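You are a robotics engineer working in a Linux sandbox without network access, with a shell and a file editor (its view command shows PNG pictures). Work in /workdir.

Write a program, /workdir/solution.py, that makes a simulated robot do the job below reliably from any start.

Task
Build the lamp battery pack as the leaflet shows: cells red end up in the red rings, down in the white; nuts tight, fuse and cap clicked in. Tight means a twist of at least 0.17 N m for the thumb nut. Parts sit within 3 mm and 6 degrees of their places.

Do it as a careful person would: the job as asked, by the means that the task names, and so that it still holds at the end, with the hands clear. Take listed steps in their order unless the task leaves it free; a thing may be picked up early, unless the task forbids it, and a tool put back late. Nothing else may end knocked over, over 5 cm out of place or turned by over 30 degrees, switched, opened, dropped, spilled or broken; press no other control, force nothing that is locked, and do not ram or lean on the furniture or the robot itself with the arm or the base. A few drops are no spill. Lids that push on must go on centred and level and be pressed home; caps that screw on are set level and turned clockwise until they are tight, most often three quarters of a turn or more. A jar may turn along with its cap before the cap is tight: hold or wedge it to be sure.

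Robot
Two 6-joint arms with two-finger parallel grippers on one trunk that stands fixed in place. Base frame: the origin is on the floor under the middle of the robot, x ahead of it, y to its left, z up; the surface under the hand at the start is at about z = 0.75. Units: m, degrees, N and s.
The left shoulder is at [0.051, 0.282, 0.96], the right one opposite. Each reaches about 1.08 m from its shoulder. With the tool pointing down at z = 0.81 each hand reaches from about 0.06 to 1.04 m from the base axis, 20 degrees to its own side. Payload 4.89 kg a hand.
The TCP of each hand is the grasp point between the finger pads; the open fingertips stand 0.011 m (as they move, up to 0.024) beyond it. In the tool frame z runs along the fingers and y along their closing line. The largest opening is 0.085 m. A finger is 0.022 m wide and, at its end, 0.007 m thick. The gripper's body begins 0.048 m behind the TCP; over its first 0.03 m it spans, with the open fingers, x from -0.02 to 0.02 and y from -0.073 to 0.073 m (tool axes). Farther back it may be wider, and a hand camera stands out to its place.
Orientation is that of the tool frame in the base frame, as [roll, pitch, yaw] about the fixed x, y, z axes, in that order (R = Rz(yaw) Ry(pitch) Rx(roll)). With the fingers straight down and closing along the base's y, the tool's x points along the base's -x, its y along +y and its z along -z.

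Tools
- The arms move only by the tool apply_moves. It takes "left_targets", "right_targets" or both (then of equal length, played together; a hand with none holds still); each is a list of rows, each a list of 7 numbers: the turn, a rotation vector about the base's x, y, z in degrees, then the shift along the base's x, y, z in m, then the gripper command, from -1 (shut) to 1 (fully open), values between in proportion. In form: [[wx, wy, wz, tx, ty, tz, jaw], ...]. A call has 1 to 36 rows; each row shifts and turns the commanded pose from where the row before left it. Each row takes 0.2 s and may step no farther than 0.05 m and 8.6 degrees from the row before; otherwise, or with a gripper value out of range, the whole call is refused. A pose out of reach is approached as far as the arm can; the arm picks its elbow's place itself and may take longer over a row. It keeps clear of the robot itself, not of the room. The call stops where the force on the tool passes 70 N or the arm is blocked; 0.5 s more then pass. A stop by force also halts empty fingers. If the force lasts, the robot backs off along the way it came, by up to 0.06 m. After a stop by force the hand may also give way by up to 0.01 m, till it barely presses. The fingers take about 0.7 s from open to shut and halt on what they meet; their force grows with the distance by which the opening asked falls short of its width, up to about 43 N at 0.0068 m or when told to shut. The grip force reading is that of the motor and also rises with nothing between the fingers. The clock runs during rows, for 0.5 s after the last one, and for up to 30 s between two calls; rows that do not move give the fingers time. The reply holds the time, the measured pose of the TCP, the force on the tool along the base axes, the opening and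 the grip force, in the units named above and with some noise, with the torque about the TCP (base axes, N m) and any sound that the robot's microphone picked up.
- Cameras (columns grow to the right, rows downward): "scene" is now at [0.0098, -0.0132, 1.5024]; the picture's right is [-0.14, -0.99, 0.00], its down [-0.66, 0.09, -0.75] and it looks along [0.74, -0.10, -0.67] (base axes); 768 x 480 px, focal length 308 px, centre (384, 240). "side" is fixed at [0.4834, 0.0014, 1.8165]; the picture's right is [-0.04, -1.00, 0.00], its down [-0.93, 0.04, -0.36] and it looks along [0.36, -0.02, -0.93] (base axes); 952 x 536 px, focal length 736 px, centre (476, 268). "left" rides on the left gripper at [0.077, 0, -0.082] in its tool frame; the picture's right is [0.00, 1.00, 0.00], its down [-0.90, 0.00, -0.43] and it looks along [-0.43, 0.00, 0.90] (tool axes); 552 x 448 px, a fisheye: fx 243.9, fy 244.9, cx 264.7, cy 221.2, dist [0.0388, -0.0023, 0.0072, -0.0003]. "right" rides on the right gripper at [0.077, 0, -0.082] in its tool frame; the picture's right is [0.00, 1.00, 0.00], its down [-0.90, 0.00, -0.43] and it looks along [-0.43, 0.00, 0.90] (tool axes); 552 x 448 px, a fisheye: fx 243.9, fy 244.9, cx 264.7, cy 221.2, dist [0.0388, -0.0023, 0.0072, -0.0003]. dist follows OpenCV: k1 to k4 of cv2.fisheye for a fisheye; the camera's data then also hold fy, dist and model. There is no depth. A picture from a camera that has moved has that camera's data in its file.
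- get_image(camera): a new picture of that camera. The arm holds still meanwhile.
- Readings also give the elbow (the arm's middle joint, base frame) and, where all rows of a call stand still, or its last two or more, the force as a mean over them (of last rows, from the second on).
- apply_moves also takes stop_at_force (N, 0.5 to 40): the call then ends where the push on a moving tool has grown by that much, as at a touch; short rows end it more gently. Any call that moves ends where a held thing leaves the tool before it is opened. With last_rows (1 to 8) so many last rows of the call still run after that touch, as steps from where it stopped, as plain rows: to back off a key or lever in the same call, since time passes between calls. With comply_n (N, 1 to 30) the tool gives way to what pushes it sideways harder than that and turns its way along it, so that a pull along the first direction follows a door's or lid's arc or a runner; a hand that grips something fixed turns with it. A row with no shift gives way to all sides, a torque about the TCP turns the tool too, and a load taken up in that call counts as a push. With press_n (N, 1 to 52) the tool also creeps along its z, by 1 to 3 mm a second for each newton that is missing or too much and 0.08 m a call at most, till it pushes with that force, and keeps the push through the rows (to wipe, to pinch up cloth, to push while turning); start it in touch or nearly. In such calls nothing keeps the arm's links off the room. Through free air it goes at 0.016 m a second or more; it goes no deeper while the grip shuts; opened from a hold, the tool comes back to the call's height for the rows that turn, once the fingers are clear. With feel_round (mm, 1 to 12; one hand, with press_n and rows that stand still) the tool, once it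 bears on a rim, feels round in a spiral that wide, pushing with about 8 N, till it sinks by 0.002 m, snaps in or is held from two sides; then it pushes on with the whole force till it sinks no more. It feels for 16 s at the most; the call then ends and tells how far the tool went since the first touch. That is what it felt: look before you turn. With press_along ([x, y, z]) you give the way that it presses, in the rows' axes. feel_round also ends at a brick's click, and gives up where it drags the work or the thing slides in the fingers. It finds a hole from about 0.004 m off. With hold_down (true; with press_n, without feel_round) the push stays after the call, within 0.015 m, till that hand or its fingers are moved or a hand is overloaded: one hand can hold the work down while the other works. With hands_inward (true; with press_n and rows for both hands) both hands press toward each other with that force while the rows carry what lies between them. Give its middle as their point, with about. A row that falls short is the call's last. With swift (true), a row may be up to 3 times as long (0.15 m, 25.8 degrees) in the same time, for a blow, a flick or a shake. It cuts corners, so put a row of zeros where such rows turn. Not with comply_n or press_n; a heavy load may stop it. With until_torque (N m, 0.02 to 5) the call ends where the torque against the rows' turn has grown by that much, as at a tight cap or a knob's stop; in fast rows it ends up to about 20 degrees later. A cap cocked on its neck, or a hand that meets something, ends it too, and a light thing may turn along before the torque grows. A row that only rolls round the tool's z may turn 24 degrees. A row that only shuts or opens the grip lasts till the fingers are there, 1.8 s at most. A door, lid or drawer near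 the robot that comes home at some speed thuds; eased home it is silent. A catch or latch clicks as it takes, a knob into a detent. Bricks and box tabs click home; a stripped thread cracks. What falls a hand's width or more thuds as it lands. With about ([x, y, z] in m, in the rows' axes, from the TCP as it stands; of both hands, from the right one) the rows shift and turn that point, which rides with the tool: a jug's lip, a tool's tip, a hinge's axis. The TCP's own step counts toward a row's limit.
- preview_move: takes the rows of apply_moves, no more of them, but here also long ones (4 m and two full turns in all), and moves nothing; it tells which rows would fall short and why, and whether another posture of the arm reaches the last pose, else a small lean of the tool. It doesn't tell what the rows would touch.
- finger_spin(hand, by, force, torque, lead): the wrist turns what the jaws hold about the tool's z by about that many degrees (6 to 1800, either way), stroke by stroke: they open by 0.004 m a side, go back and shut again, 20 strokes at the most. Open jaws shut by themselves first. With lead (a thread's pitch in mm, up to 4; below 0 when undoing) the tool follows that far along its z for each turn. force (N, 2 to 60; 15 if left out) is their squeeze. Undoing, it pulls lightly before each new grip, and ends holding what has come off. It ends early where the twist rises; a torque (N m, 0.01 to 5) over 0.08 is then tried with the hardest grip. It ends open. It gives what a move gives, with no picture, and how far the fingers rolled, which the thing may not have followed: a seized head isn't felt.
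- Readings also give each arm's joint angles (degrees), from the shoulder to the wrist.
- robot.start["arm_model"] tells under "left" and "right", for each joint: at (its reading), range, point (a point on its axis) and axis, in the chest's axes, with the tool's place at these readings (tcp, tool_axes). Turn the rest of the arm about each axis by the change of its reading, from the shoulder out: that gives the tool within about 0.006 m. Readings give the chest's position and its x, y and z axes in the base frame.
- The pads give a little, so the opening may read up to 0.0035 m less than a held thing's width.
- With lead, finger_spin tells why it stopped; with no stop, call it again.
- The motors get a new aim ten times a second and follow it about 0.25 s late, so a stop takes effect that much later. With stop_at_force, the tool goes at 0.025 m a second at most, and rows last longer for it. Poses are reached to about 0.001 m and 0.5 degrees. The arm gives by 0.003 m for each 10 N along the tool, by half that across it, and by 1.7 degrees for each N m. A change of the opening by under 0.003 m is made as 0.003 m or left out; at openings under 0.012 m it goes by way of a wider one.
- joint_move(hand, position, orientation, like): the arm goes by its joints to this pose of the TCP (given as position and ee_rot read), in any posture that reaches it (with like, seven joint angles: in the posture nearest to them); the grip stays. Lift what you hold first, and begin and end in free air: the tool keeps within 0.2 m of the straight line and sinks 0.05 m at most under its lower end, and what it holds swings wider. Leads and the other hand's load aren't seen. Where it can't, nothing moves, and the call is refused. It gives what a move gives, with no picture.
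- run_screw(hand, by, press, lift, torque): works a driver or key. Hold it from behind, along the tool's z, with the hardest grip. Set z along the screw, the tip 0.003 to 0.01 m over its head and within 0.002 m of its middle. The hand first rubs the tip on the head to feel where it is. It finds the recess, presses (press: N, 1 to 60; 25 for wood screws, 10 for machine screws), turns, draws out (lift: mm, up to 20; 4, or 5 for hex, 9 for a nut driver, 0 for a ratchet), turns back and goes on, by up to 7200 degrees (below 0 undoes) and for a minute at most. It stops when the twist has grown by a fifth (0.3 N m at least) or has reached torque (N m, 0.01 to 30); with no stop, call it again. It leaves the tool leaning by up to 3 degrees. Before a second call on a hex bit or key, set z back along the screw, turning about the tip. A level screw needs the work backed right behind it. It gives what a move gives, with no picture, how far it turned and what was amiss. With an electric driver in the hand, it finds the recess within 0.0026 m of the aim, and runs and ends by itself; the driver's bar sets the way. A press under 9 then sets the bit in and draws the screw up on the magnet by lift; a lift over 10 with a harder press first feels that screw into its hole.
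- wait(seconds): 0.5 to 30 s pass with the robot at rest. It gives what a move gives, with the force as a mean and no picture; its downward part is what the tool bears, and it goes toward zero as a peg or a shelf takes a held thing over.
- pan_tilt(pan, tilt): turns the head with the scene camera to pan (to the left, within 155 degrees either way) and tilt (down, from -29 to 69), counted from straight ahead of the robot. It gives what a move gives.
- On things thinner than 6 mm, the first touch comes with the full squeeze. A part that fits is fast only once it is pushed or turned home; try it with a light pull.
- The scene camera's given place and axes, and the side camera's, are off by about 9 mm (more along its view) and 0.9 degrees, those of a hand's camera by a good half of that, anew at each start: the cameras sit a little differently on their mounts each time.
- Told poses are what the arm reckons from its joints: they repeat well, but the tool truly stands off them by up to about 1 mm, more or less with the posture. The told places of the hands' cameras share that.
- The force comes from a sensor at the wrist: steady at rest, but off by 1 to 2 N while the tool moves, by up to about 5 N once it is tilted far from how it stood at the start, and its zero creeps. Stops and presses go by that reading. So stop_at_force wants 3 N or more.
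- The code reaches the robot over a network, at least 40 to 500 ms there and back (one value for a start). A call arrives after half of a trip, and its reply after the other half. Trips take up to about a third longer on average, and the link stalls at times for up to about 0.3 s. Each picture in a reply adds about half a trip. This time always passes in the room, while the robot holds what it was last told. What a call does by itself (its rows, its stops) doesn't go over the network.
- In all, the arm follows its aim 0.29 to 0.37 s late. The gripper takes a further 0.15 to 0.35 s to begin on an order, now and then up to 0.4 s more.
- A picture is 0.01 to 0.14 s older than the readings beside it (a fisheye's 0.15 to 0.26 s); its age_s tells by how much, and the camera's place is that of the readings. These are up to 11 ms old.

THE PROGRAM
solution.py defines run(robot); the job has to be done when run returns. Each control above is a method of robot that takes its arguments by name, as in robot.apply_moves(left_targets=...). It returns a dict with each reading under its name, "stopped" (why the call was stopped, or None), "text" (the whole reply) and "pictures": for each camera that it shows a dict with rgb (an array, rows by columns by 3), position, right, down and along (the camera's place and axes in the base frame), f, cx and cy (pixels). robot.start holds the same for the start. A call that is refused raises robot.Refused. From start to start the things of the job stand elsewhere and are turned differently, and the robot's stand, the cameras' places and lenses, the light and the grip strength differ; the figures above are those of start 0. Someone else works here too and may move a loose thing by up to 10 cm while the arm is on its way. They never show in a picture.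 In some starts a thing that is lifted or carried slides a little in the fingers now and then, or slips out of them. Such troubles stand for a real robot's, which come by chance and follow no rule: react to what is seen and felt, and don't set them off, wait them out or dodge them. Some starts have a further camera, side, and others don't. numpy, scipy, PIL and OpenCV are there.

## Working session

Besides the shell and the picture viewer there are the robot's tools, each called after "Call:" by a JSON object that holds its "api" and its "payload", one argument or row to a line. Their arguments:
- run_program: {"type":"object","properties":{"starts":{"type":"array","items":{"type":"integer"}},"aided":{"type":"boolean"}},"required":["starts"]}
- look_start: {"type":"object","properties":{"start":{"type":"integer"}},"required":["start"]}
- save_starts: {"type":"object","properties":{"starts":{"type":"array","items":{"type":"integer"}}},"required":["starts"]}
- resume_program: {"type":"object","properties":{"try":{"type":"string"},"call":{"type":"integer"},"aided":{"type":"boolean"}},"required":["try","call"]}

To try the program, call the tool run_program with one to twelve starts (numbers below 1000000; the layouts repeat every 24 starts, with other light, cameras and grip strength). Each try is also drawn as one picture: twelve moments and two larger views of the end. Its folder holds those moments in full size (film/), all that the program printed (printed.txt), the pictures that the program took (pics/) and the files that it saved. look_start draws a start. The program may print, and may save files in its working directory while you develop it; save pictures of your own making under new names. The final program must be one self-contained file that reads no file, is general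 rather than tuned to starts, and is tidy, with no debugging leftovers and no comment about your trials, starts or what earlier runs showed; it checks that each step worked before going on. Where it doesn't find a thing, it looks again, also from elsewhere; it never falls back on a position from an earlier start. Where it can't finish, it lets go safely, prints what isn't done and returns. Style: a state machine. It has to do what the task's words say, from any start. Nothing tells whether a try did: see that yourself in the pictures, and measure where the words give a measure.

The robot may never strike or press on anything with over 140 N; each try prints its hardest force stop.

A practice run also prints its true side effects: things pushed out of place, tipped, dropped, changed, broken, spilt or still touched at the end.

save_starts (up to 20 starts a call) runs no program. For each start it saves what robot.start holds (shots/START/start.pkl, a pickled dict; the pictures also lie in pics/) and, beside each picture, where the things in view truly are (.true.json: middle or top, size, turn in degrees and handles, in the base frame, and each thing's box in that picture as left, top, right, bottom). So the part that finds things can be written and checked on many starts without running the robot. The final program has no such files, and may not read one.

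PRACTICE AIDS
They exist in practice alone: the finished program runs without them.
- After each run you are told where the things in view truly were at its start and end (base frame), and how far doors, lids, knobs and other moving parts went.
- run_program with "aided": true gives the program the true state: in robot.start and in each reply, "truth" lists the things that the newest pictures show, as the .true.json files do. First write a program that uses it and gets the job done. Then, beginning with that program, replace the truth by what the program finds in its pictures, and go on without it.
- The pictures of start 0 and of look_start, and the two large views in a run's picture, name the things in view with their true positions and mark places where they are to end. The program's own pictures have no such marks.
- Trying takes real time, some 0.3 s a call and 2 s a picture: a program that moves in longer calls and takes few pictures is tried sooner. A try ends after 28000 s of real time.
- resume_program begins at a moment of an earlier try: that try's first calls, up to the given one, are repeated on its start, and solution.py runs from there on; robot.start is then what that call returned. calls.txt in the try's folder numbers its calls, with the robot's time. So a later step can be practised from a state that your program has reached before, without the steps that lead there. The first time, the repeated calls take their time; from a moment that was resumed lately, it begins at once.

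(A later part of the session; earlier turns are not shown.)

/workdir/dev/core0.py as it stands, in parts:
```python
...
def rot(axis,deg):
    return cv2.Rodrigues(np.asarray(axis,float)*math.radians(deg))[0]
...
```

Call:
{"api": "run_program", "payload": {
  "starts": [0,1,2],
  "aided": true
}}

```text
start 0: the program ran to its end; ended at 170 s after 96 calls; force stops 0; side effects: none; picture: runs/004_start0/film.png
truly, at the start (base frame, m): battery cell middle [0.901, -0.186, 0.794], turned 45.0 degrees; battery cell middle [0.915, 0.175, 0.798], turned -90.0 degrees; battery cell middle [0.984, 0.229, 0.794], turned 121.0 degrees; battery cell middle [0.915, 0.275, 0.798], turned -90.0 degrees; battery cell middle [0.871, 0.08, 0.794], turned -113.0 degrees; battery cell middle [0.855, 0.175, 0.798], turned -90.0 degrees; battery cell middle [0.871, 0.345, 0.794], turned 72.0 degrees; battery cell middle [0.855, 0.225, 0.798], turned -90.0 degrees; circuit board middle [0.75, 0.141, 0.794], turned -90.0 degrees; contact plate middle [0.75, -0.28, 0.779], turned -90.0 degrees; pack cover middle [0.907, -0.382, 0.81], turned -127.0 degrees; plug fuse middle [0.741, 0.189, 0.765], turned -23.0 degrees; thumb nut middle [0.758, -0.097, 0.768], turned 17.0 degrees; thumb nut middle [0.783, -0.479, 0.763], turned 180.0 degrees; socket cap middle [0.75, 0.3, 0.777], turned -90.0 degrees; cell holder middle [0.84, -0.06, 0.814], turned -90.0 degrees
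truly, at the end (base frame, m): battery cell middle [0.901, -0.186, 0.794], turned 45.0 degrees; battery cell middle [0.915, 0.175, 0.798], turned -90.0 degrees; battery cell middle [0.984, 0.229, 0.794], turned 121.0 degrees; battery cell middle [0.915, 0.275, 0.798], turned -90.0 degrees; battery cell middle [0.871, 0.08, 0.794], turned -113.0 degrees; battery cell middle [0.855, 0.175, 0.798], turned -90.0 degrees; battery cell middle [0.871, 0.345, 0.794], turned 72.0 degrees; battery cell middle [0.855, 0.225, 0.798], turned -90.0 degrees; circuit board middle [0.75, 0.141, 0.794], turned -90.0 degrees; contact plate middle [0.75, -0.28, 0.779], turned -90.0 degrees; pack cover middle [0.921, -0.327, 0.81], turned -127.0 degrees; plug fuse middle [0.741, 0.189, 0.765], turned -23.0 degrees; thumb nut middle [0.758, -0.097, 0.768], turned 17.0 degrees; thumb nut middle [0.783, -0.479, 0.763], turned 180.0 degrees; socket cap middle [0.75, 0.3, 0.777], turned -90.0 degrees; cell holder middle [0.84, -0.06, 0.814], turned -90.0 degrees
/workdir/runs/004_start0 True
[{'name': 'battery cell', 'centre': [0.901, -0.186, 0.794], 'size': [0.018, 0.018, 0.065], 'yaw': 45.0, 'tilt': 0, 'foot_top_z': [0.762, 0.827]}, {'name': 'battery cell', 'centre': [0.915, 0.175, 0.798], 'size': [0.018, 0.018, 0.065], 'yaw': -90.0, 'tilt': 180, 'foot_top_z': [0.766, 0.831]}] [  3.86221326   8.96850047  99.22855609 108.2037923   89.90022711
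   3.86221913] [3.9, 9.0, 0.0, 99.2, 108.2, 89.9, 3.9] [ 6.34227963  7.18384686 91.54121796 98.72506483 90.          6.34227963] [6.4, 7.2, 0.0, 91.5, 98.7, 90.0, 6.3]
UNREACHABLE right [ 0.80359792 -0.09352465  0.93022962] [  0. -15.   0.]
UNREACHABLE right [ 0.84       -0.13        0.91624356] [-90. -30.   0.]
UNREACHABLE right [ 0.78215537 -0.12893654  0.90224622] [-130.  -40.    0.]
UNREACHABLE left [0.76551909 0.00813267 0.93022962] [  0. -15.   0.]
UNREACHABLE left [0.84       0.01       0.91624356] [ 90. -30.   0.]
UNREACHABLE left [0.78215537 0.00893654 0.90224622] [130. -40.   0.]

start 1: the program ran to its end; ended at 214 s after 96 calls; force stops 0; side effects: none; picture: runs/004_start1/film.png
truly, at the start (base frame, m): battery cell middle [0.965, -0.128, 0.794], turned -31.0 degrees; battery cell middle [0.915, 0.225, 0.798], turned -90.0 degrees; battery cell middle [0.971, 0.272, 0.794], turned -53.0 degrees; battery cell middle [0.915, 0.325, 0.798], turned -90.0 degrees; battery cell middle [0.855, 0.175, 0.798], turned -90.0 degrees; battery cell middle [0.855, 0.225, 0.798], turned -90.0 degrees; battery cell middle [0.811, 0.383, 0.794], turned -48.0 degrees; battery cell middle [0.855, 0.275, 0.798], turned -90.0 degrees; circuit board middle [0.75, 0.191, 0.794], turned -90.0 degrees; contact plate middle [0.75, -0.23, 0.779], turned -90.0 degrees; pack cover middle [0.937, -0.262, 0.81], turned 74.0 degrees; plug fuse middle [0.723, 0.015, 0.765], turned 27.0 degrees; thumb nut middle [0.607, -0.306, 0.756], turned 14.0 degrees; thumb nut middle [0.835, -0.41, 0.768], turned 157.0 degrees; socket cap middle [0.75, 0.35, 0.777], turned -90.0 degrees; cell holder middle [0.84, -0.01, 0.814], turned -90.0 degrees
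truly, at the end (base frame, m): battery cell middle [0.965, -0.128, 0.794], turned -31.0 degrees; battery cell middle [0.915, 0.225, 0.798], turned -90.0 degrees; battery cell middle [0.971, 0.272, 0.794], turned -53.0 degrees; battery cell middle [0.915, 0.325, 0.798], turned -90.0 degrees; battery cell middle [0.855, 0.175, 0.798], turned -90.0 degrees; battery cell middle [0.855, 0.225, 0.798], turned -90.0 degrees; battery cell middle [0.811, 0.383, 0.794], turned -48.0 degrees; battery cell middle [0.855, 0.275, 0.798], turned -90.0 degrees; circuit board middle [0.75, 0.191, 0.794], turned -90.0 degrees; contact plate middle [0.75, -0.23, 0.779], turned -90.0 degrees; pack cover middle [0.937, -0.262, 0.81], turned 74.0 degrees; plug fuse middle [0.723, 0.015, 0.765], turned 27.0 degrees; thumb nut middle [0.607, -0.306, 0.756], turned 14.0 degrees; thumb nut middle [0.835, -0.41, 0.768], turned 157.0 degrees; socket cap middle [0.75, 0.35, 0.777], turned -90.0 degrees; cell holder middle [0.84, -0.01, 0.814], turned -90.0 degrees
/workdir/runs/004_start1 True
[{'name': 'battery cell', 'centre': [0.965, -0.128, 0.794], 'size': [0.018, 0.018, 0.065], 'yaw': -31.0, 'tilt': 0, 'foot_top_z': [0.762, 0.827]}, {'name': 'battery cell', 'centre': [0.915, 0.225, 0.798], 'size': [0.018, 0.018, 0.065], 'yaw': -90.0, 'tilt': 180, 'foot_top_z': [0.766, 0.831]}] [ 1.32377872 11.86616452 84.1254351  95.99159962 90.          1.32377872] [1.3, 11.8, 0.0, 84.1, 96.0, 90.0, 1.3] [  8.64345282  11.43809832  93.09365894 104.53175726  90.
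   8.64345282] [8.6, 11.4, 0.0, 93.1, 104.5, 90.0, 8.7]
UNREACHABLE right [ 0.78771824 -0.05652787  0.93022962] [  0. -15.   0.]
UNREACHABLE right [ 0.84       -0.08        0.91624356] [-90. -30.   0.]
UNREACHABLE right [ 0.78215537 -0.07893654  0.90224622] [-130.  -40.    0.]
UNREACHABLE left [0.77990311 0.04310586 0.93022962] [  0. -15.   0.]
UNREACHABLE left [0.84       0.06       0.91624356] [ 90. -30.   0.]
UNREACHABLE left [0.78215537 0.05893654 0.90224622] [130. -40.   0.]

start 2: the program ran to its end; ended at 173 s after 96 calls; force stops 0; side effects: none; picture: runs/004_start2/film.png
truly, at the start (base frame, m): battery cell middle [0.955, 0.063, 0.794], turned 77.0 degrees; battery cell middle [0.915, 0.275, 0.798], turned -90.0 degrees; battery cell middle [1.002, 0.303, 0.794], turned -126.0 degrees; battery cell middle [0.915, 0.375, 0.798], turned -90.0 degrees; battery cell middle [0.892, 0.199, 0.794], turned -114.0 degrees; battery cell middle [0.855, 0.275, 0.798], turned -90.0 degrees; battery cell middle [0.806, 0.446, 0.794], turned 90.0 degrees; battery cell middle [0.855, 0.325, 0.798], turned -90.0 degrees; circuit board middle [0.75, 0.241, 0.794], turned -90.0 degrees; contact plate middle [0.75, -0.18, 0.779], turned -90.0 degrees; pack cover middle [0.971, -0.273, 0.81], turned 163.0 degrees; plug fuse middle [0.697, 0.045, 0.765], turned -23.0 degrees; thumb nut middle [0.752, -0.347, 0.768], turned 94.0 degrees; thumb nut middle [0.825, -0.211, 0.768], turned -24.0 degrees; socket cap middle [0.75, 0.4, 0.777], turned -90.0 degrees
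truly, at the end (base frame, m): battery cell middle [0.955, 0.063, 0.794], turned 77.0 degrees; battery cell middle [0.915, 0.275, 0.798], turned -90.0 degrees; battery cell middle [1.002, 0.303, 0.794], turned -126.0 degrees; battery cell middle [0.915, 0.375, 0.798], turned -90.0 degrees; battery cell middle [0.892, 0.199, 0.794], turned -114.0 degrees; battery cell middle [0.855, 0.275, 0.798], turned -90.0 degrees; battery cell middle [0.806, 0.446, 0.794], turned 90.0 degrees; battery cell middle [0.855, 0.325, 0.798], turned -90.0 degrees; circuit board middle [0.75, 0.241, 0.794], turned -90.0 degrees; contact plate middle [0.75, -0.18, 0.779], turned -90.0 degrees; pack cover middle [0.971, -0.273, 0.81], turned 163.0 degrees; plug fuse middle [0.697, 0.045, 0.765], turned -23.0 degrees; thumb nut middle [0.752, -0.347, 0.768], turned 94.0 degrees; thumb nut middle [0.825, -0.211, 0.768], turned -24.0 degrees; socket cap middle [0.75, 0.4, 0.777], turned -90.0 degrees; cell holder middle [0.84, 0.04, 0.814], turned -90.0 degrees
/workdir/runs/004_start2 True
[{'name': 'battery cell', 'centre': [0.955, 0.063, 0.794], 'size': [0.018, 0.018, 0.065], 'yaw': 77.0, 'tilt': 0, 'foot_top_z': [0.762, 0.827]}, {'name': 'battery cell', 'centre': [0.915, 0.275, 0.798], 'size': [0.018, 0.018, 0.065], 'yaw': -90.0, 'tilt': 180, 'foot_top_z': [0.766, 0.831]}] [ -4.41220877  -6.88447764 103.93792219  97.05344455  90.
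  -4.71220877] [-4.4, -6.9, 0.0, 104.0, 97.1, 90.0, -4.7] [  6.09961527   8.79442172  93.93909383 102.73351554  90.
   6.19961527] [6.1, 8.8, 0.0, 93.9, 102.7, 90.0, 6.2]
UNREACHABLE right [ 0.77287076 -0.0209582   0.93022962] [  0. -15.   0.]
UNREACHABLE right [ 0.84       -0.03        0.91624356] [-90. -30.   0.]
UNREACHABLE right [ 0.78215537 -0.02893654  0.90224622] [-130.  -40.    0.]
UNREACHABLE left [0.80431548 0.07503755 0.93022962] [  0. -15.   0.]
UNREACHABLE left [0.84       0.11       0.91624356] [ 90. -30.   0.]
UNREACHABLE left [0.78215537 0.10893654 0.90224622] [130. -40.   0.]
```

```bash
cd /workdir; ls runs; ls -la runs/*start0 | tail; cat runs/*4_start0/printed.txt | cut -c1-600
```

```text
003_start0
004_start0
004_start1
004_start2
total 33508
drwxr-xr-x 4 agent agent     4096 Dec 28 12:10 .
drwxr-xr-x 6 agent agent     4096 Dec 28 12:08 ..
-rw-r--r-- 1 agent agent     2049 Jan  1  1970 calls.txt
drwxr-xr-x 2 agent agent     4096 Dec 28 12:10 film
-rw-r--r-- 1 agent agent  1594503 Jan  1  1970 film.png
-rw-r--r-- 1 agent agent 32679999 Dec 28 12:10 log.pkl
drwxr-xr-x 2 agent agent     4096 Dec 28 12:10 pics
-rw-r--r-- 1 agent agent      986 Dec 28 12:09 printed.txt
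-rw-r--r-- 1 agent agent     5836 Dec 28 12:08 solution.py
/workdir/runs/004_start0 True
[{'name': 'battery cell', 'centre': [0.901, -0.186, 0.794], 'size': [0.018, 0.018, 0.065], 'yaw': 45.0, 'tilt': 0, 'foot_top_z': [0.762, 0.827]}, {'name': 'battery cell', 'centre': [0.915, 0.175, 0.798], 'size': [0.018, 0.018, 0.065], 'yaw': -90.0, 'tilt': 180, 'foot_top_z': [0.766, 0.831]}] [  3.86221326   8.96850047  99.22855609 108.2037923   89.90022711
   3.86221913] [3.9, 9.0, 0.0, 99.2, 108.2, 89.9, 3.9] [ 6.34227963  7.18384686 91.54121796 98.72506483 90.          6.34227963] [6.4, 7.2, 0.0, 91.5, 98.7, 90.0, 6.3]
UNREACHABLE right [ 0.80359792 -0.09352465  0.93022962] [  0. -15.   0.]
UNREACHABLE right [ 0.84       -0.13        0.91624356] [-90. -30.   0.]
UNREACHABLE right [ 0.78215537 -0.12893654  0.90224622] [-130.  -40.    0.]
UNREACHABLE left [0.76551909 0.00813267 0.93022962] [  0. -15.   0.]
UNREACHABLE left [0.84       0.01       0.91624356] [ 90. -30.   0.]
UNREACHABLE left [0.78215537 0.00893654 0.90224622] [130. -40.   0.]
```

```bash
cd /workdir; df -h . | tail -1; cat > dev/mont.py <<'E'
import pickle,sys,numpy as np,cv2
def mont(ims,cols,out,scale=1.0,labels=None):
    ims=[cv2.resize(i,None,fx=scale,fy=scale,interpolation=cv2.INTER_CUBIC if scale>1 else cv2.INTER_AREA) if scale!=1 else i.copy() for i in ims]
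    H=max(i.shape[0] for i in ims);W=max(i.shape[1] for i in ims)
    M=np.zeros((H*((len(ims)+cols-1)//cols),W*cols,3),np.uint8)
    for k,i in enumerate(ims):
        i=np.ascontiguousarray(i)
        if labels: cv2.putText(i,str(labels[k]),(4,16),0,0.55,(255,255,0),1)
        M[k//cols*H:k//cols*H+i.shape[0],k%cols*W:k%cols*W+i.shape[1]]=i
    cv2.imwrite(out,M[...,::-1])
E
python3 -c "
import sys;sys.path.insert(0,'dev')
from mont import *
L=pickle.load(open('runs/004_start0/log.pkl','rb'))
print([(i,l['tag']) for i,l in enumerate(L)])
ids=[24,25,26,27,28,29,30,33,34]
mont([L[i]['pic']['rgb'][40:380,40:500] for i in ids],3,'/tmp/a.png',1.4,ids)
ids=[35,36,37,38,39,40,41,42,43]
mont([L[i]['pic']['rgb'][40:380,40:500] for i in ids],3,'/tmp/b.png',1.4,ids)
"
```

```text
/dev/vda        252G  1.8G   80G   3% /
[(0, 'cal'), (1, 'cal'), (2, 'cal'), (3, 'cal'), (4, 'cal'), (5, 'cal'), (6, 'cal'), (7, 'cal'), (8, 'cal'), (9, 'cal'), (10, 'cal'), (11, 'cal'), (12, 'cal'), (13, 'cal'), (14, 'cal'), (15, 'cal'), (16, 'cal'), (17, 'cal'), (18, 'cal'), (19, 'cal'), (20, 'cal'), (21, 'cal'), (22, 'cal'), (23, 'cal'), (24, 'stand'), (25, 'stand'), (26, 'stand'), (27, 'stand'), (28, 'tray'), (29, 'pcb'), (30, 'pcb'), (31, 'plate'), (32, 'plate'), (33, 'plate'), (34, 'plate'), (35, 'nut'), (36, 'nut'), (37, 'cover'), (38, 'cover'), (39, 'nut'), (40, 'leaflet'), (41, 'leaflet'), (42, 'hand'), (43, 'hand')]
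```

View /tmp/a.png

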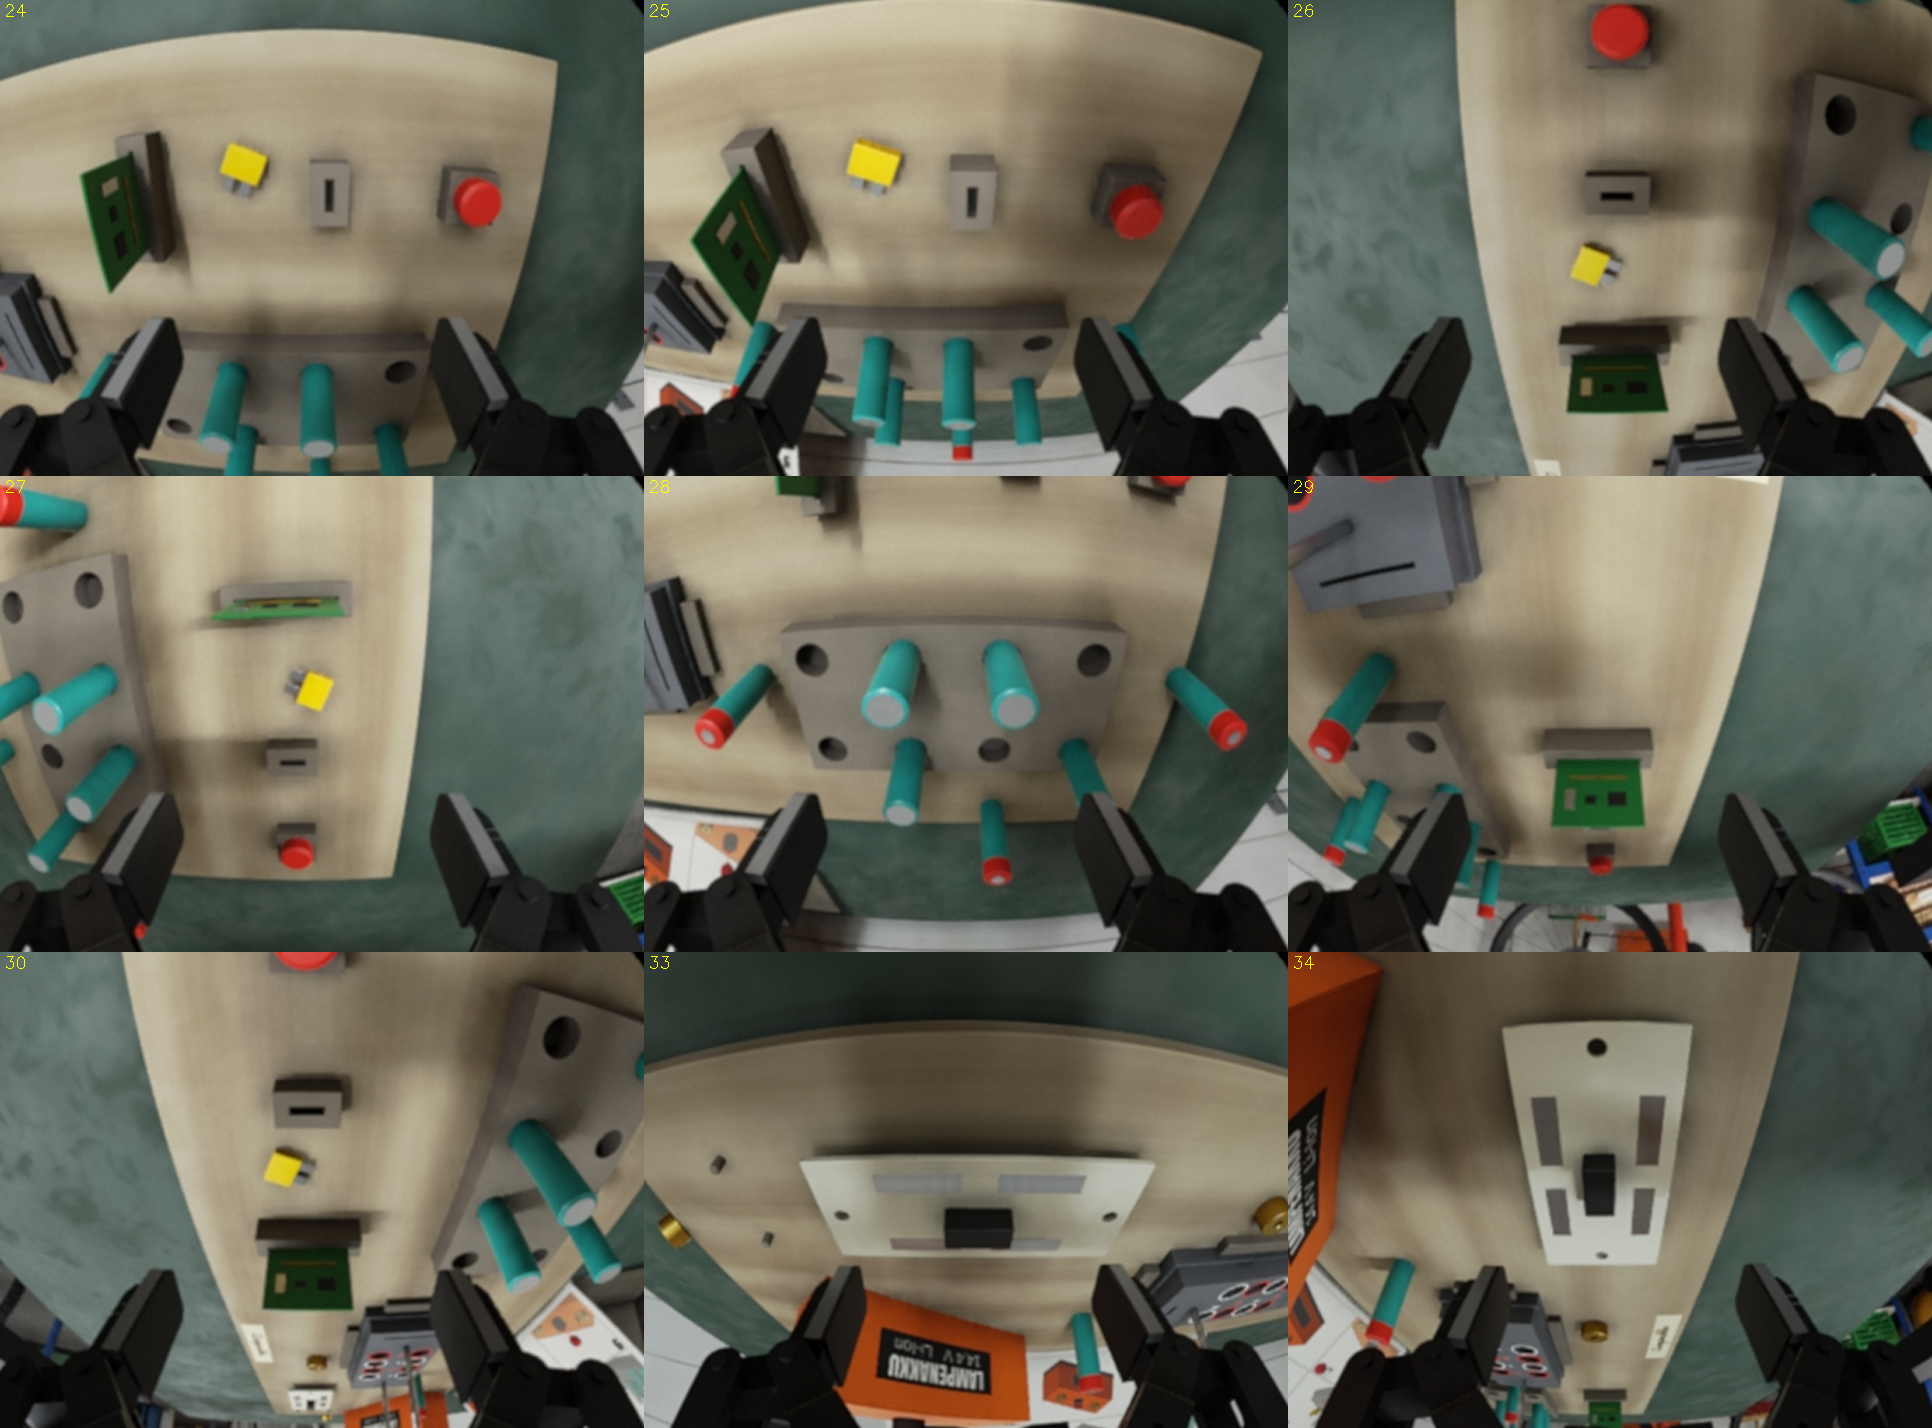

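View /tmp/b.png

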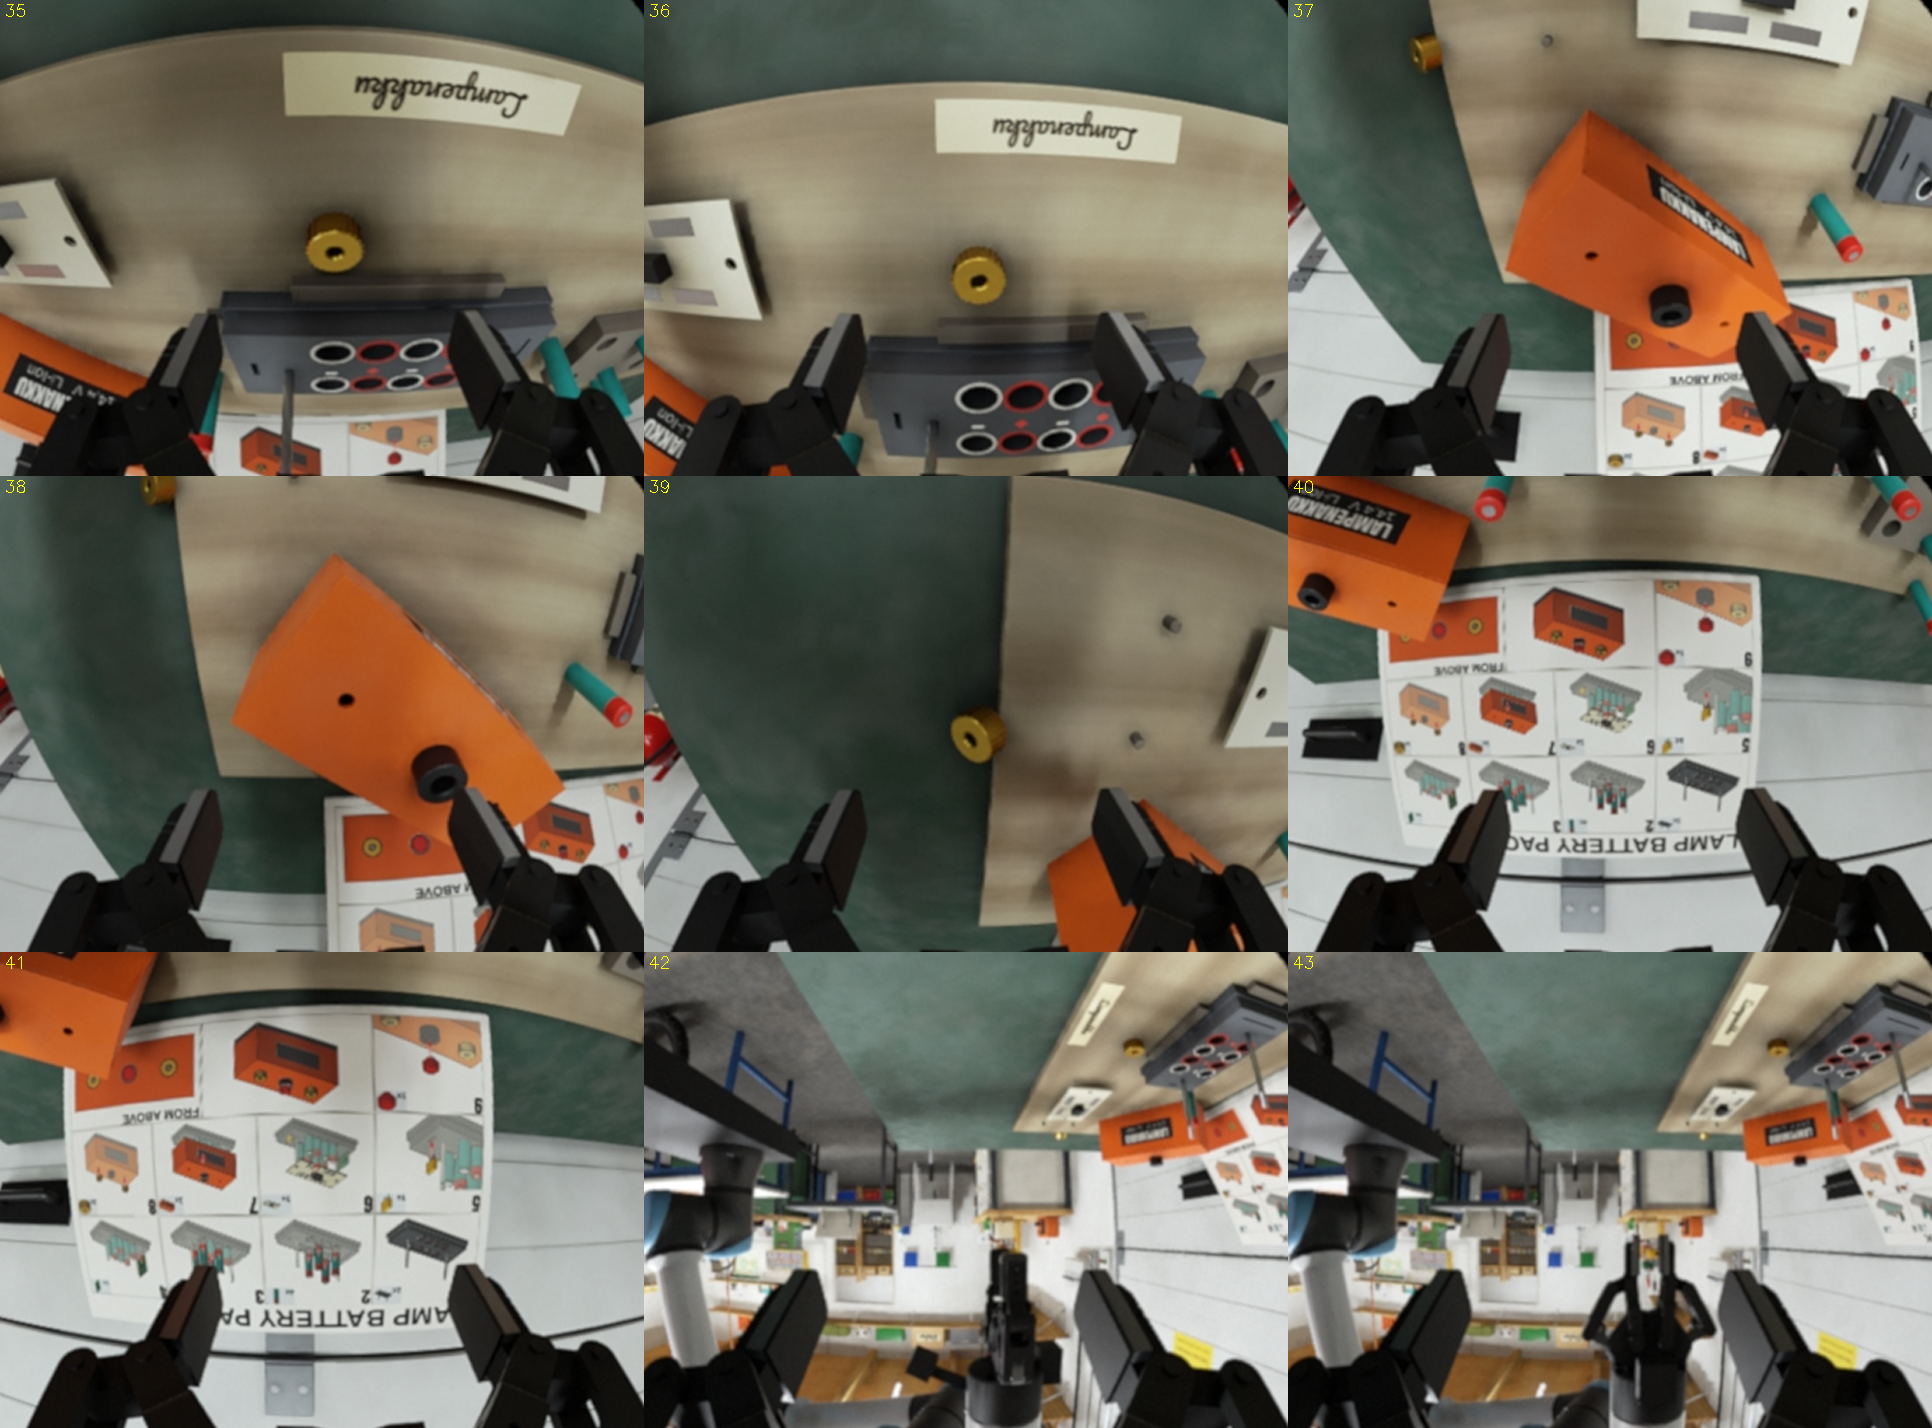

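```bash
cd /workdir; cat > dev/cam0.py <<'E'
import sys; sys.path.insert(0,'/workdir/dev')
from core0 import *
from mont import *
from scipy.optimize import least_squares
np.set_printoptions(precision=4,suppress=True,linewidth=160)
class Cam:
    def __init__(s,p,corr=np.zeros(6),intr=np.zeros(5)):
        s.p=p; s.rgb=p['rgb']
        R=np.stack([p['right'],p['down'],p['along']],1); u,_,vt=np.linalg.svd(R); R=u@vt
        s.R0=R; s.c0=np.array(p['position'])
        s.R=R@cv2.Rodrigues(np.array(corr[3:6],float))[0]; s.c=s.c0+R@corr[:3]; s.intr=intr
    def proj(s,X):
        p=s.p; v=(np.asarray(X)-s.c)@s.R; r=np.hypot(v[...,0],v[...,1])+1e-12; th=np.arctan2(r,v[...,2]); k=p['dist']; t2=th*th
        d=th*(1+t2*(k[0]+s.intr[4]+t2*(k[1]+t2*(k[2]+t2*k[3]))))/r
        return np.stack([(p['f']+s.intr[0])*d*v[...,0]+p['cx']+s.intr[2],(p['fy']+s.intr[0]+s.intr[1])*d*v[...,1]+p['cy']+s.intr[3]],-1)
    def ortho(s,c,half,res,ex=(0,-1,0),ey=(-1,0,0)):
        a=np.arange(-half[0],half[0]+1e-9,res); b=np.arange(-half[1],half[1]+1e-9,res)
        X=np.array(c)+a[None,:,None]*np.array(ex)+b[:,None,None]*np.array(ey)
        uv=s.proj(X).astype(np.float32); return cv2.remap(s.rgb,uv[...,0],uv[...,1],cv2.INTER_CUBIC),X
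def samp(im,uv):
    sh=uv.shape[:-1]; uv=uv.reshape(-1,1,2).astype(np.float32)
    from scipy.ndimage import map_coordinates
    return np.stack([map_coordinates(im[...,c].astype(float),[uv[:,0,1],uv[:,0,0]],order=1,mode='nearest') for c in range(3)],-1).reshape(*sh,3)
E
cat > /tmp/c.py <<'E'
import sys; sys.path.insert(0,'/workdir/dev')
from cam0 import *
L=pickle.load(open('runs/004_start0/log.pkl','rb'))
ims=[Cam(l['pic']).ortho([0.84,-0.06,0.786],(0.11,0.06),0.0005)[0] for l in L[:24:2]]
mont(ims,4,'/tmp/a.png')
E
python3 /tmp/c.py
```

```text
(no output)
```

View /tmp/a.png

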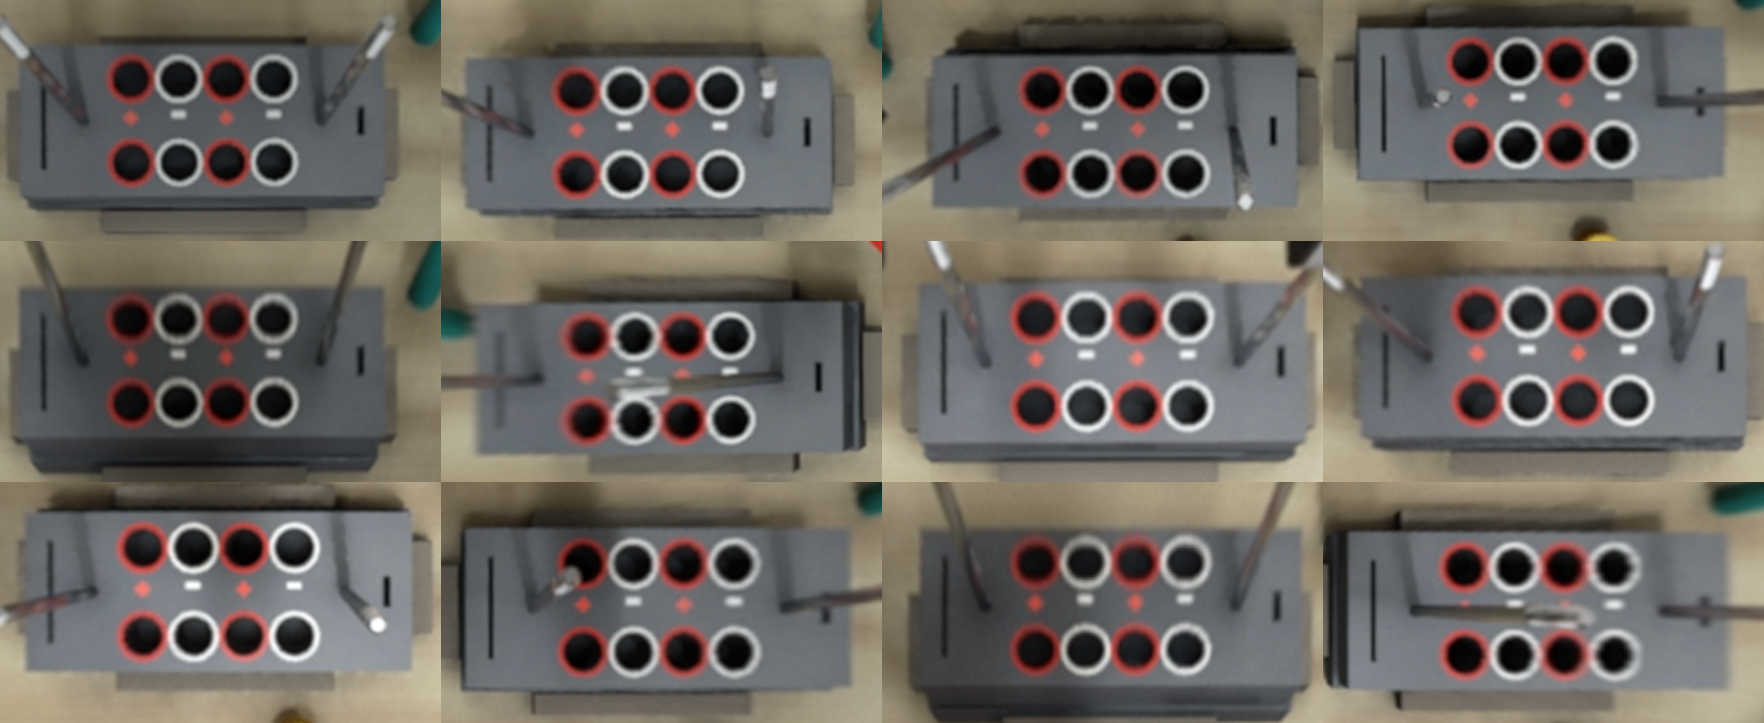

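```bash
cd /workdir; cat > dev/calib0.py <<'E'
import sys; sys.path.insert(0,'/workdir/dev')
from cam0 import *
def centres(x,y,z,yaw,py=0.025,px=0.044):
    P=np.array([[sx*px/2,(1.5-j)*py,0] for sx in(-1,1) for j in range(4)])
    return P@rot((0,0,1),yaw).T+[x,y,z]
RED=np.array([1,0,1,0]*2,bool)
def ringpix(cam,y0,z=0.786):
    res=0.0005
    im,X=cam.ortho([0.84,y0,z],(0.08,0.06),res); f=im.astype(np.float32)
    red=np.clip(f[...,0]-f[...,1],0,None); wh=f.min(2)
    best=None
    for sc in (0.94,0.97,1,1.03,1.06):
        a=np.arange(-0.056,0.0561,res); b=np.arange(-0.04,0.0401,res); tr=np.zeros((len(b),len(a)),np.float32); tw=tr.copy()
        C=centres(0,0,0,0)*sc
        for c,r in zip(C,RED):
            d=np.hypot(a[None]+c[1],b[:,None]+c[0]); (tr if r else tw)[np.abs(d-0.011*sc)<0.0013]=1
        s=cv2.matchTemplate(red,tr,cv2.TM_CCOEFF_NORMED)+cv2.matchTemplate(wh,tw,cv2.TM_CCOEFF_NORMED)
        i,j=np.unravel_index(s.argmax(),s.shape)
        if best is None or s.max()>best[0]: best=(s.max(),X[i+len(b)//2,j+len(a)//2]+C,sc)
    out=[];rad=[]
    an=np.arange(48)*2*np.pi/48; D=np.stack([np.cos(an),np.sin(an),0*an],1); rr=np.arange(0.007,0.0151,0.0001)
    for c,r in zip(best[1],RED):
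        for it in range(3):
            v=samp(cam.rgb,cam.proj(c+D[:,None]*rr[None,:,None])); g=v[...,0]-v[...,1] if r else v.min(2)
            w=np.clip(g-(0.6*g.max(1,keepdims=True)+0.4*np.median(g.min(1))),0,None)+1e-9; pk=(w*rr).sum(1)/w.sum(1)
            A=np.c_[D[:,:2],np.ones(48)]; wt=(g.max(1)>0.6*np.median(g.max(1)))*1.0
            for k in range(5):
                x=np.linalg.lstsq(A*wt[:,None],pk*wt,rcond=None)[0]; e=pk-A@x; wt=wt*0+(g.max(1)>0.6*np.median(g.max(1)))/(1+(e/0.0002)**2)
            c=c+[x[0],x[1],0]
        out.append(cam.proj(c)); rad.append(x[2]/best[2])
    return np.array(out),best[0],np.array(rad)
def calibrate(L,y0,intr=False,verbose=True,free=True,sel=None):
    obs=[ringpix(Cam(l['pic']),y0) for l in L]
    def res(x):
        C=centres(*x[6:10],*(x[10:12] if free else ()))
        return np.concatenate([(Cam(l['pic'],x[:6],x[12:17]*intr).proj(C)-o[0]).ravel() for l,o in zip(L,obs)]+[x[12:17]*1e-3])
    r=least_squares(res,np.r_[np.zeros(6),0.84,y0,0.786,0,0.025,0.044,np.zeros(5)],loss='soft_l1',f_scale=0.3,x_scale='jac')
    x=r.x
    if verbose:
        print('corr mm',x[:3]*1e3,'deg',np.degrees(x[3:6]),'holder',(x[6:9]-[0.84,y0,0])*1e3,x[9].round(2),'pitch',x[10:12]*1e3,'intr',x[12:17]*intr,'rms',r.fun[:-5].std().round(3))
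        if verbose>1:
            e=r.fun[:-5].reshape(-1,8,2); print(e.mean(1).round(2).tolist(), e.std(1).max(1).round(2)); print('rad',np.mean([o[2] for o in obs],0)*1e3)
    return x
if __name__=='__main__':
    out={}
    for s,y0 in ((0,-0.06),(1,-0.01),(2,0.04)):
        L=pickle.load(open(f'runs/004_start{s}/log.pkl','rb'))
        for h in ('right','left'):
            LL=[l for l in L if l['tag']=='cal' and l['cam']==h]
            print(s,h); out[s,h]=calibrate(LL,y0,verbose=2); calibrate(LL,y0,True)
    pickle.dump(out,open('dev/cal004.pkl','wb'))
E
python3 dev/calib0.py
```

```text
0 right
corr mm [-7.4453  0.5402 -3.6017] deg [-0.1517 -0.2994  0.0004] holder [  0.183    0.4303 787.4756] 0.14 pitch [24.0884 42.1369] intr [0. 0. 0. 0. 0.] rms 0.119
[[0.07, -0.02], [0.06, 0.04], [-0.05, -0.12], [0.12, -0.05], [-0.13, -0.01], [-0.12, 0.09], [0.04, -0.02], [-0.11, 0.03], [0.07, 0.22], [0.05, 0.07], [0.02, -0.33], [-0.02, 0.03]] [0.04 0.04 0.05 0.06 0.07 0.06 0.05 0.06 0.08 0.06 0.07 0.09]
rad [10.8156 11.3893 10.8185 11.4014 10.8037 11.3551 10.8008 11.3441]
corr mm [-7.6631  0.3666 -3.1229] deg [ 0.2059 -1.7572 -0.0351] holder [  0.1837   0.4366 787.4812] 0.12 pitch [24.0829 42.1249] intr [-0.3603  0.2365 -6.403  -1.6795 -0.0135] rms 0.114
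0 left
corr mm [2.6241 0.686  9.0849] deg [-0.31    0.2812  0.246 ] holder [ -0.1938   0.0772 788.9556] -0.08 pitch [23.9912 41.9484] intr [0. 0. 0. 0. 0.] rms 0.162
[[0.2, -0.18], [-0.12, 0.09], [-0.01, 0.09], [-0.14, 0.0], [0.02, -0.08], [-0.07, -0.04], [-0.14, 0.06], [-0.04, 0.09], [0.06, -0.04], [0.07, -0.06], [0.13, 0.09], [-0.09, 0.03]] [0.05 0.04 0.05 0.08 0.05 0.06 0.05 0.09 0.09 0.08 0.05 0.53]
rad [10.9065 11.4773 10.866  11.5671 10.8808 11.4614 10.8298 11.4427]
corr mm [2.7212 0.3919 9.4449] deg [0.3548 0.1624 0.2115] holder [ -0.2022   0.0935 789.0275] -0.06 pitch [23.9703 41.9231] intr [-0.1747  0.3645 -0.4211 -3.1321 -0.0067] rms 0.158
1 right
corr mm [-0.6446  1.8371  2.8859] deg [-0.2833 -0.1216 -0.1436] holder [  0.1389  -0.589  788.0902] -0.16 pitch [23.9691 41.9242] intr [0. 0. 0. 0. 0.] rms 0.152
[[0.01, -0.08], [0.06, -0.03], [0.18, 0.07], [0.06, -0.01], [-0.02, -0.11], [0.22, 0.07], [-0.04, 0.11], [-0.1, 0.02], [-0.22, 0.05], [0.03, -0.21], [-0.2, 0.11], [-0.01, -0.15]] [0.03 0.03 0.04 0.05 0.06 0.04 0.05 0.04 0.04 0.05 0.07 0.46]
rad [11.045  11.3782 11.0434 11.3839 11.1435 11.3607 11.0354 11.3447]
corr mm [-0.4965  1.9562  2.3042] deg [-0.7068  1.1331 -0.1674] holder [  0.1415  -0.5912 788.0877] -0.09 pitch [23.9797 41.9458] intr [ 0.4627 -0.0281  5.4665  1.9235 -0.0028] rms 0.143
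1 left
corr mm [-3.3085 -1.3073  2.5956] deg [-0.1397  0.0573  0.1838] holder [ -0.1244  -0.2114 787.8609] -0.09 pitch [24.003 41.977] intr [0. 0. 0. 0. 0.] rms 0.304
[[-0.17, -0.16], [-0.05, -0.09], [-0.0, 0.14], [-0.11, -0.07], [0.18, 0.17], [0.07, 0.2], [0.01, -0.01], [-0.12, -0.12], [0.05, -0.11], [0.12, 0.08], [0.04, 0.02], [0.4, -0.18]] [0.03 0.04 0.03 0.04 0.06 0.05 0.04 0.05 0.07 0.06 0.04 1.19]
rad [11.0993 11.5015 11.0748 11.5429 11.1007 11.4871 11.0651 11.699 ]
corr mm [-3.584  -1.1531  1.3264] deg [-0.5154 -1.8618  0.2202] holder [ -0.1173  -0.2247 787.8432] -0.19 pitch [24.0282 42.0225] intr [ 1.1008 -0.1613 -8.4321  1.7534 -0.0058] rms 0.286
2 right
corr mm [-0.9848 -4.0583  5.1529] deg [ 0.0019  0.1531 -0.0603] holder [  0.2255  -0.7609 787.8684] 0.03 pitch [24.0254 42.0203] intr [0. 0. 0. 0. 0.] rms 0.092
[[-0.04, -0.01], [0.03, 0.06], [-0.17, 0.01], [-0.01, 0.02], [-0.01, -0.03], [-0.01, -0.25], [0.14, 0.04], [-0.03, 0.05], [0.02, -0.02], [-0.05, -0.04], [0.12, 0.08], [0.03, 0.01]] [0.04 0.03 0.06 0.04 0.05 0.05 0.05 0.05 0.06 0.04 0.04 0.11]
rad [10.9836 11.3806 11.0058 11.3859 10.9922 11.3785 10.9872 11.3654]
corr mm [-1.16   -4.1734  3.8835] deg [ 0.1936 -0.4459 -0.0371] holder [  0.2275  -0.7698 787.9287] 0.0 pitch [24.0182 42.0073] intr [ 1.3605  0.3724 -2.7283 -0.9567 -0.0047] rms 0.088
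2 left
corr mm [-4.4999 -0.9854  2.613 ] deg [-0.2906  0.1623 -0.39  ] holder [  0.3786  -1.5286 787.6416] -0.28 pitch [24.0473 42.0834] intr [0. 0. 0. 0. 0.] rms 0.12
[[0.28, -0.08], [0.06, 0.0], [-0.19, -0.15], [-0.13, 0.05], [0.06, 0.01], [-0.14, -0.01], [0.01, 0.11], [0.0, 0.03], [0.15, 0.12], [-0.08, 0.07], [0.02, -0.2], [0.0, 0.01]] [0.04 0.04 0.03 0.05 0.06 0.07 0.06 0.07 0.07 0.07 0.07 0.06]
rad [10.9675 11.513  10.9315 11.5512 10.9652 11.5088 10.914  11.5044]
corr mm [-4.5575 -1.0791  2.9031] deg [ 0.2992 -0.0637 -0.4364] holder [  0.38    -1.5293 787.6466] -0.26 pitch [24.0489 42.0865] intr [-0.2604 -0.0094 -1.0286 -2.62    0.0009] rms 0.119
```

```bash
cd /workdir; cat > dev/meas.py <<'E'
import sys; sys.path.insert(0,'/workdir/dev')
from cam0 import *
CAL=pickle.load(open('/workdir/dev/cal004.pkl','rb')); Y0={0:-0.06,1:-0.01,2:0.04}
_L={}
def load(s):
    if s not in _L: _L[s]=pickle.load(open(f'/workdir/runs/004_start{s}/log.pkl','rb'))
    return _L[s]
def cam(s,i):
    l=load(s)[i]; x=CAL[s,l['cam']]; c=Cam(l['pic'],x[:6]); c.c=c.c-(x[6:9]-[0.84,Y0[s],0.788]); c.c=c.c-[0.84,Y0[s],0]; return c
def grid(im,X,ex,ey,step=0.01):
    im=im.copy(); a=X[0]@np.array(ex); b=X[:,0]@np.array(ey); sx=np.sign(sum(ex)); sy=np.sign(sum(ey))
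    for v in np.arange(np.ceil(a.min()/step)*step,a.max(),step):
        j=int(round(np.interp(v,a,np.arange(len(a))))); im[::4,j]=(255,255,0); cv2.putText(im,'%d'%round(v*1e3*sx),(j+1,10),0,0.35,(0,255,255),1)
    for v in np.arange(np.ceil(b.min()/step)*step,b.max(),step):
        j=int(round(np.interp(v,b,np.arange(len(b))))); im[j,::4]=(255,255,0); cv2.putText(im,'%d'%round(v*1e3*sy),(1,j-1),0,0.35,(0,255,255),1)
    return im
def og(cams,c,half,res,ex=(0,-1,0),ey=(-1,0,0),step=0.01):
    o=[k.ortho(c,half,res,ex,ey) for k in cams]; return grid(np.median([i[0] for i in o],0).astype(np.uint8),o[0][1],ex,ey,step)
E
cat > /tmp/c.py <<'E'
import sys; sys.path.insert(0,'/workdir/dev')
from meas import *
cams=[cam(s,i) for s in (1,2) for i in list(range(8))+list(range(12,20))]
a=og(cams,[0,0,0.788],(0.11,0.055),0.000125)
b=og([cam(2,8)],[-0.041,0,0.81],(0.11,0.055),0.000125,ey=(0,0,-1))
mont([a,b[300:]],1,'/tmp/a.png')
E
python3 /tmp/c.py
```

```text
(no output)
```

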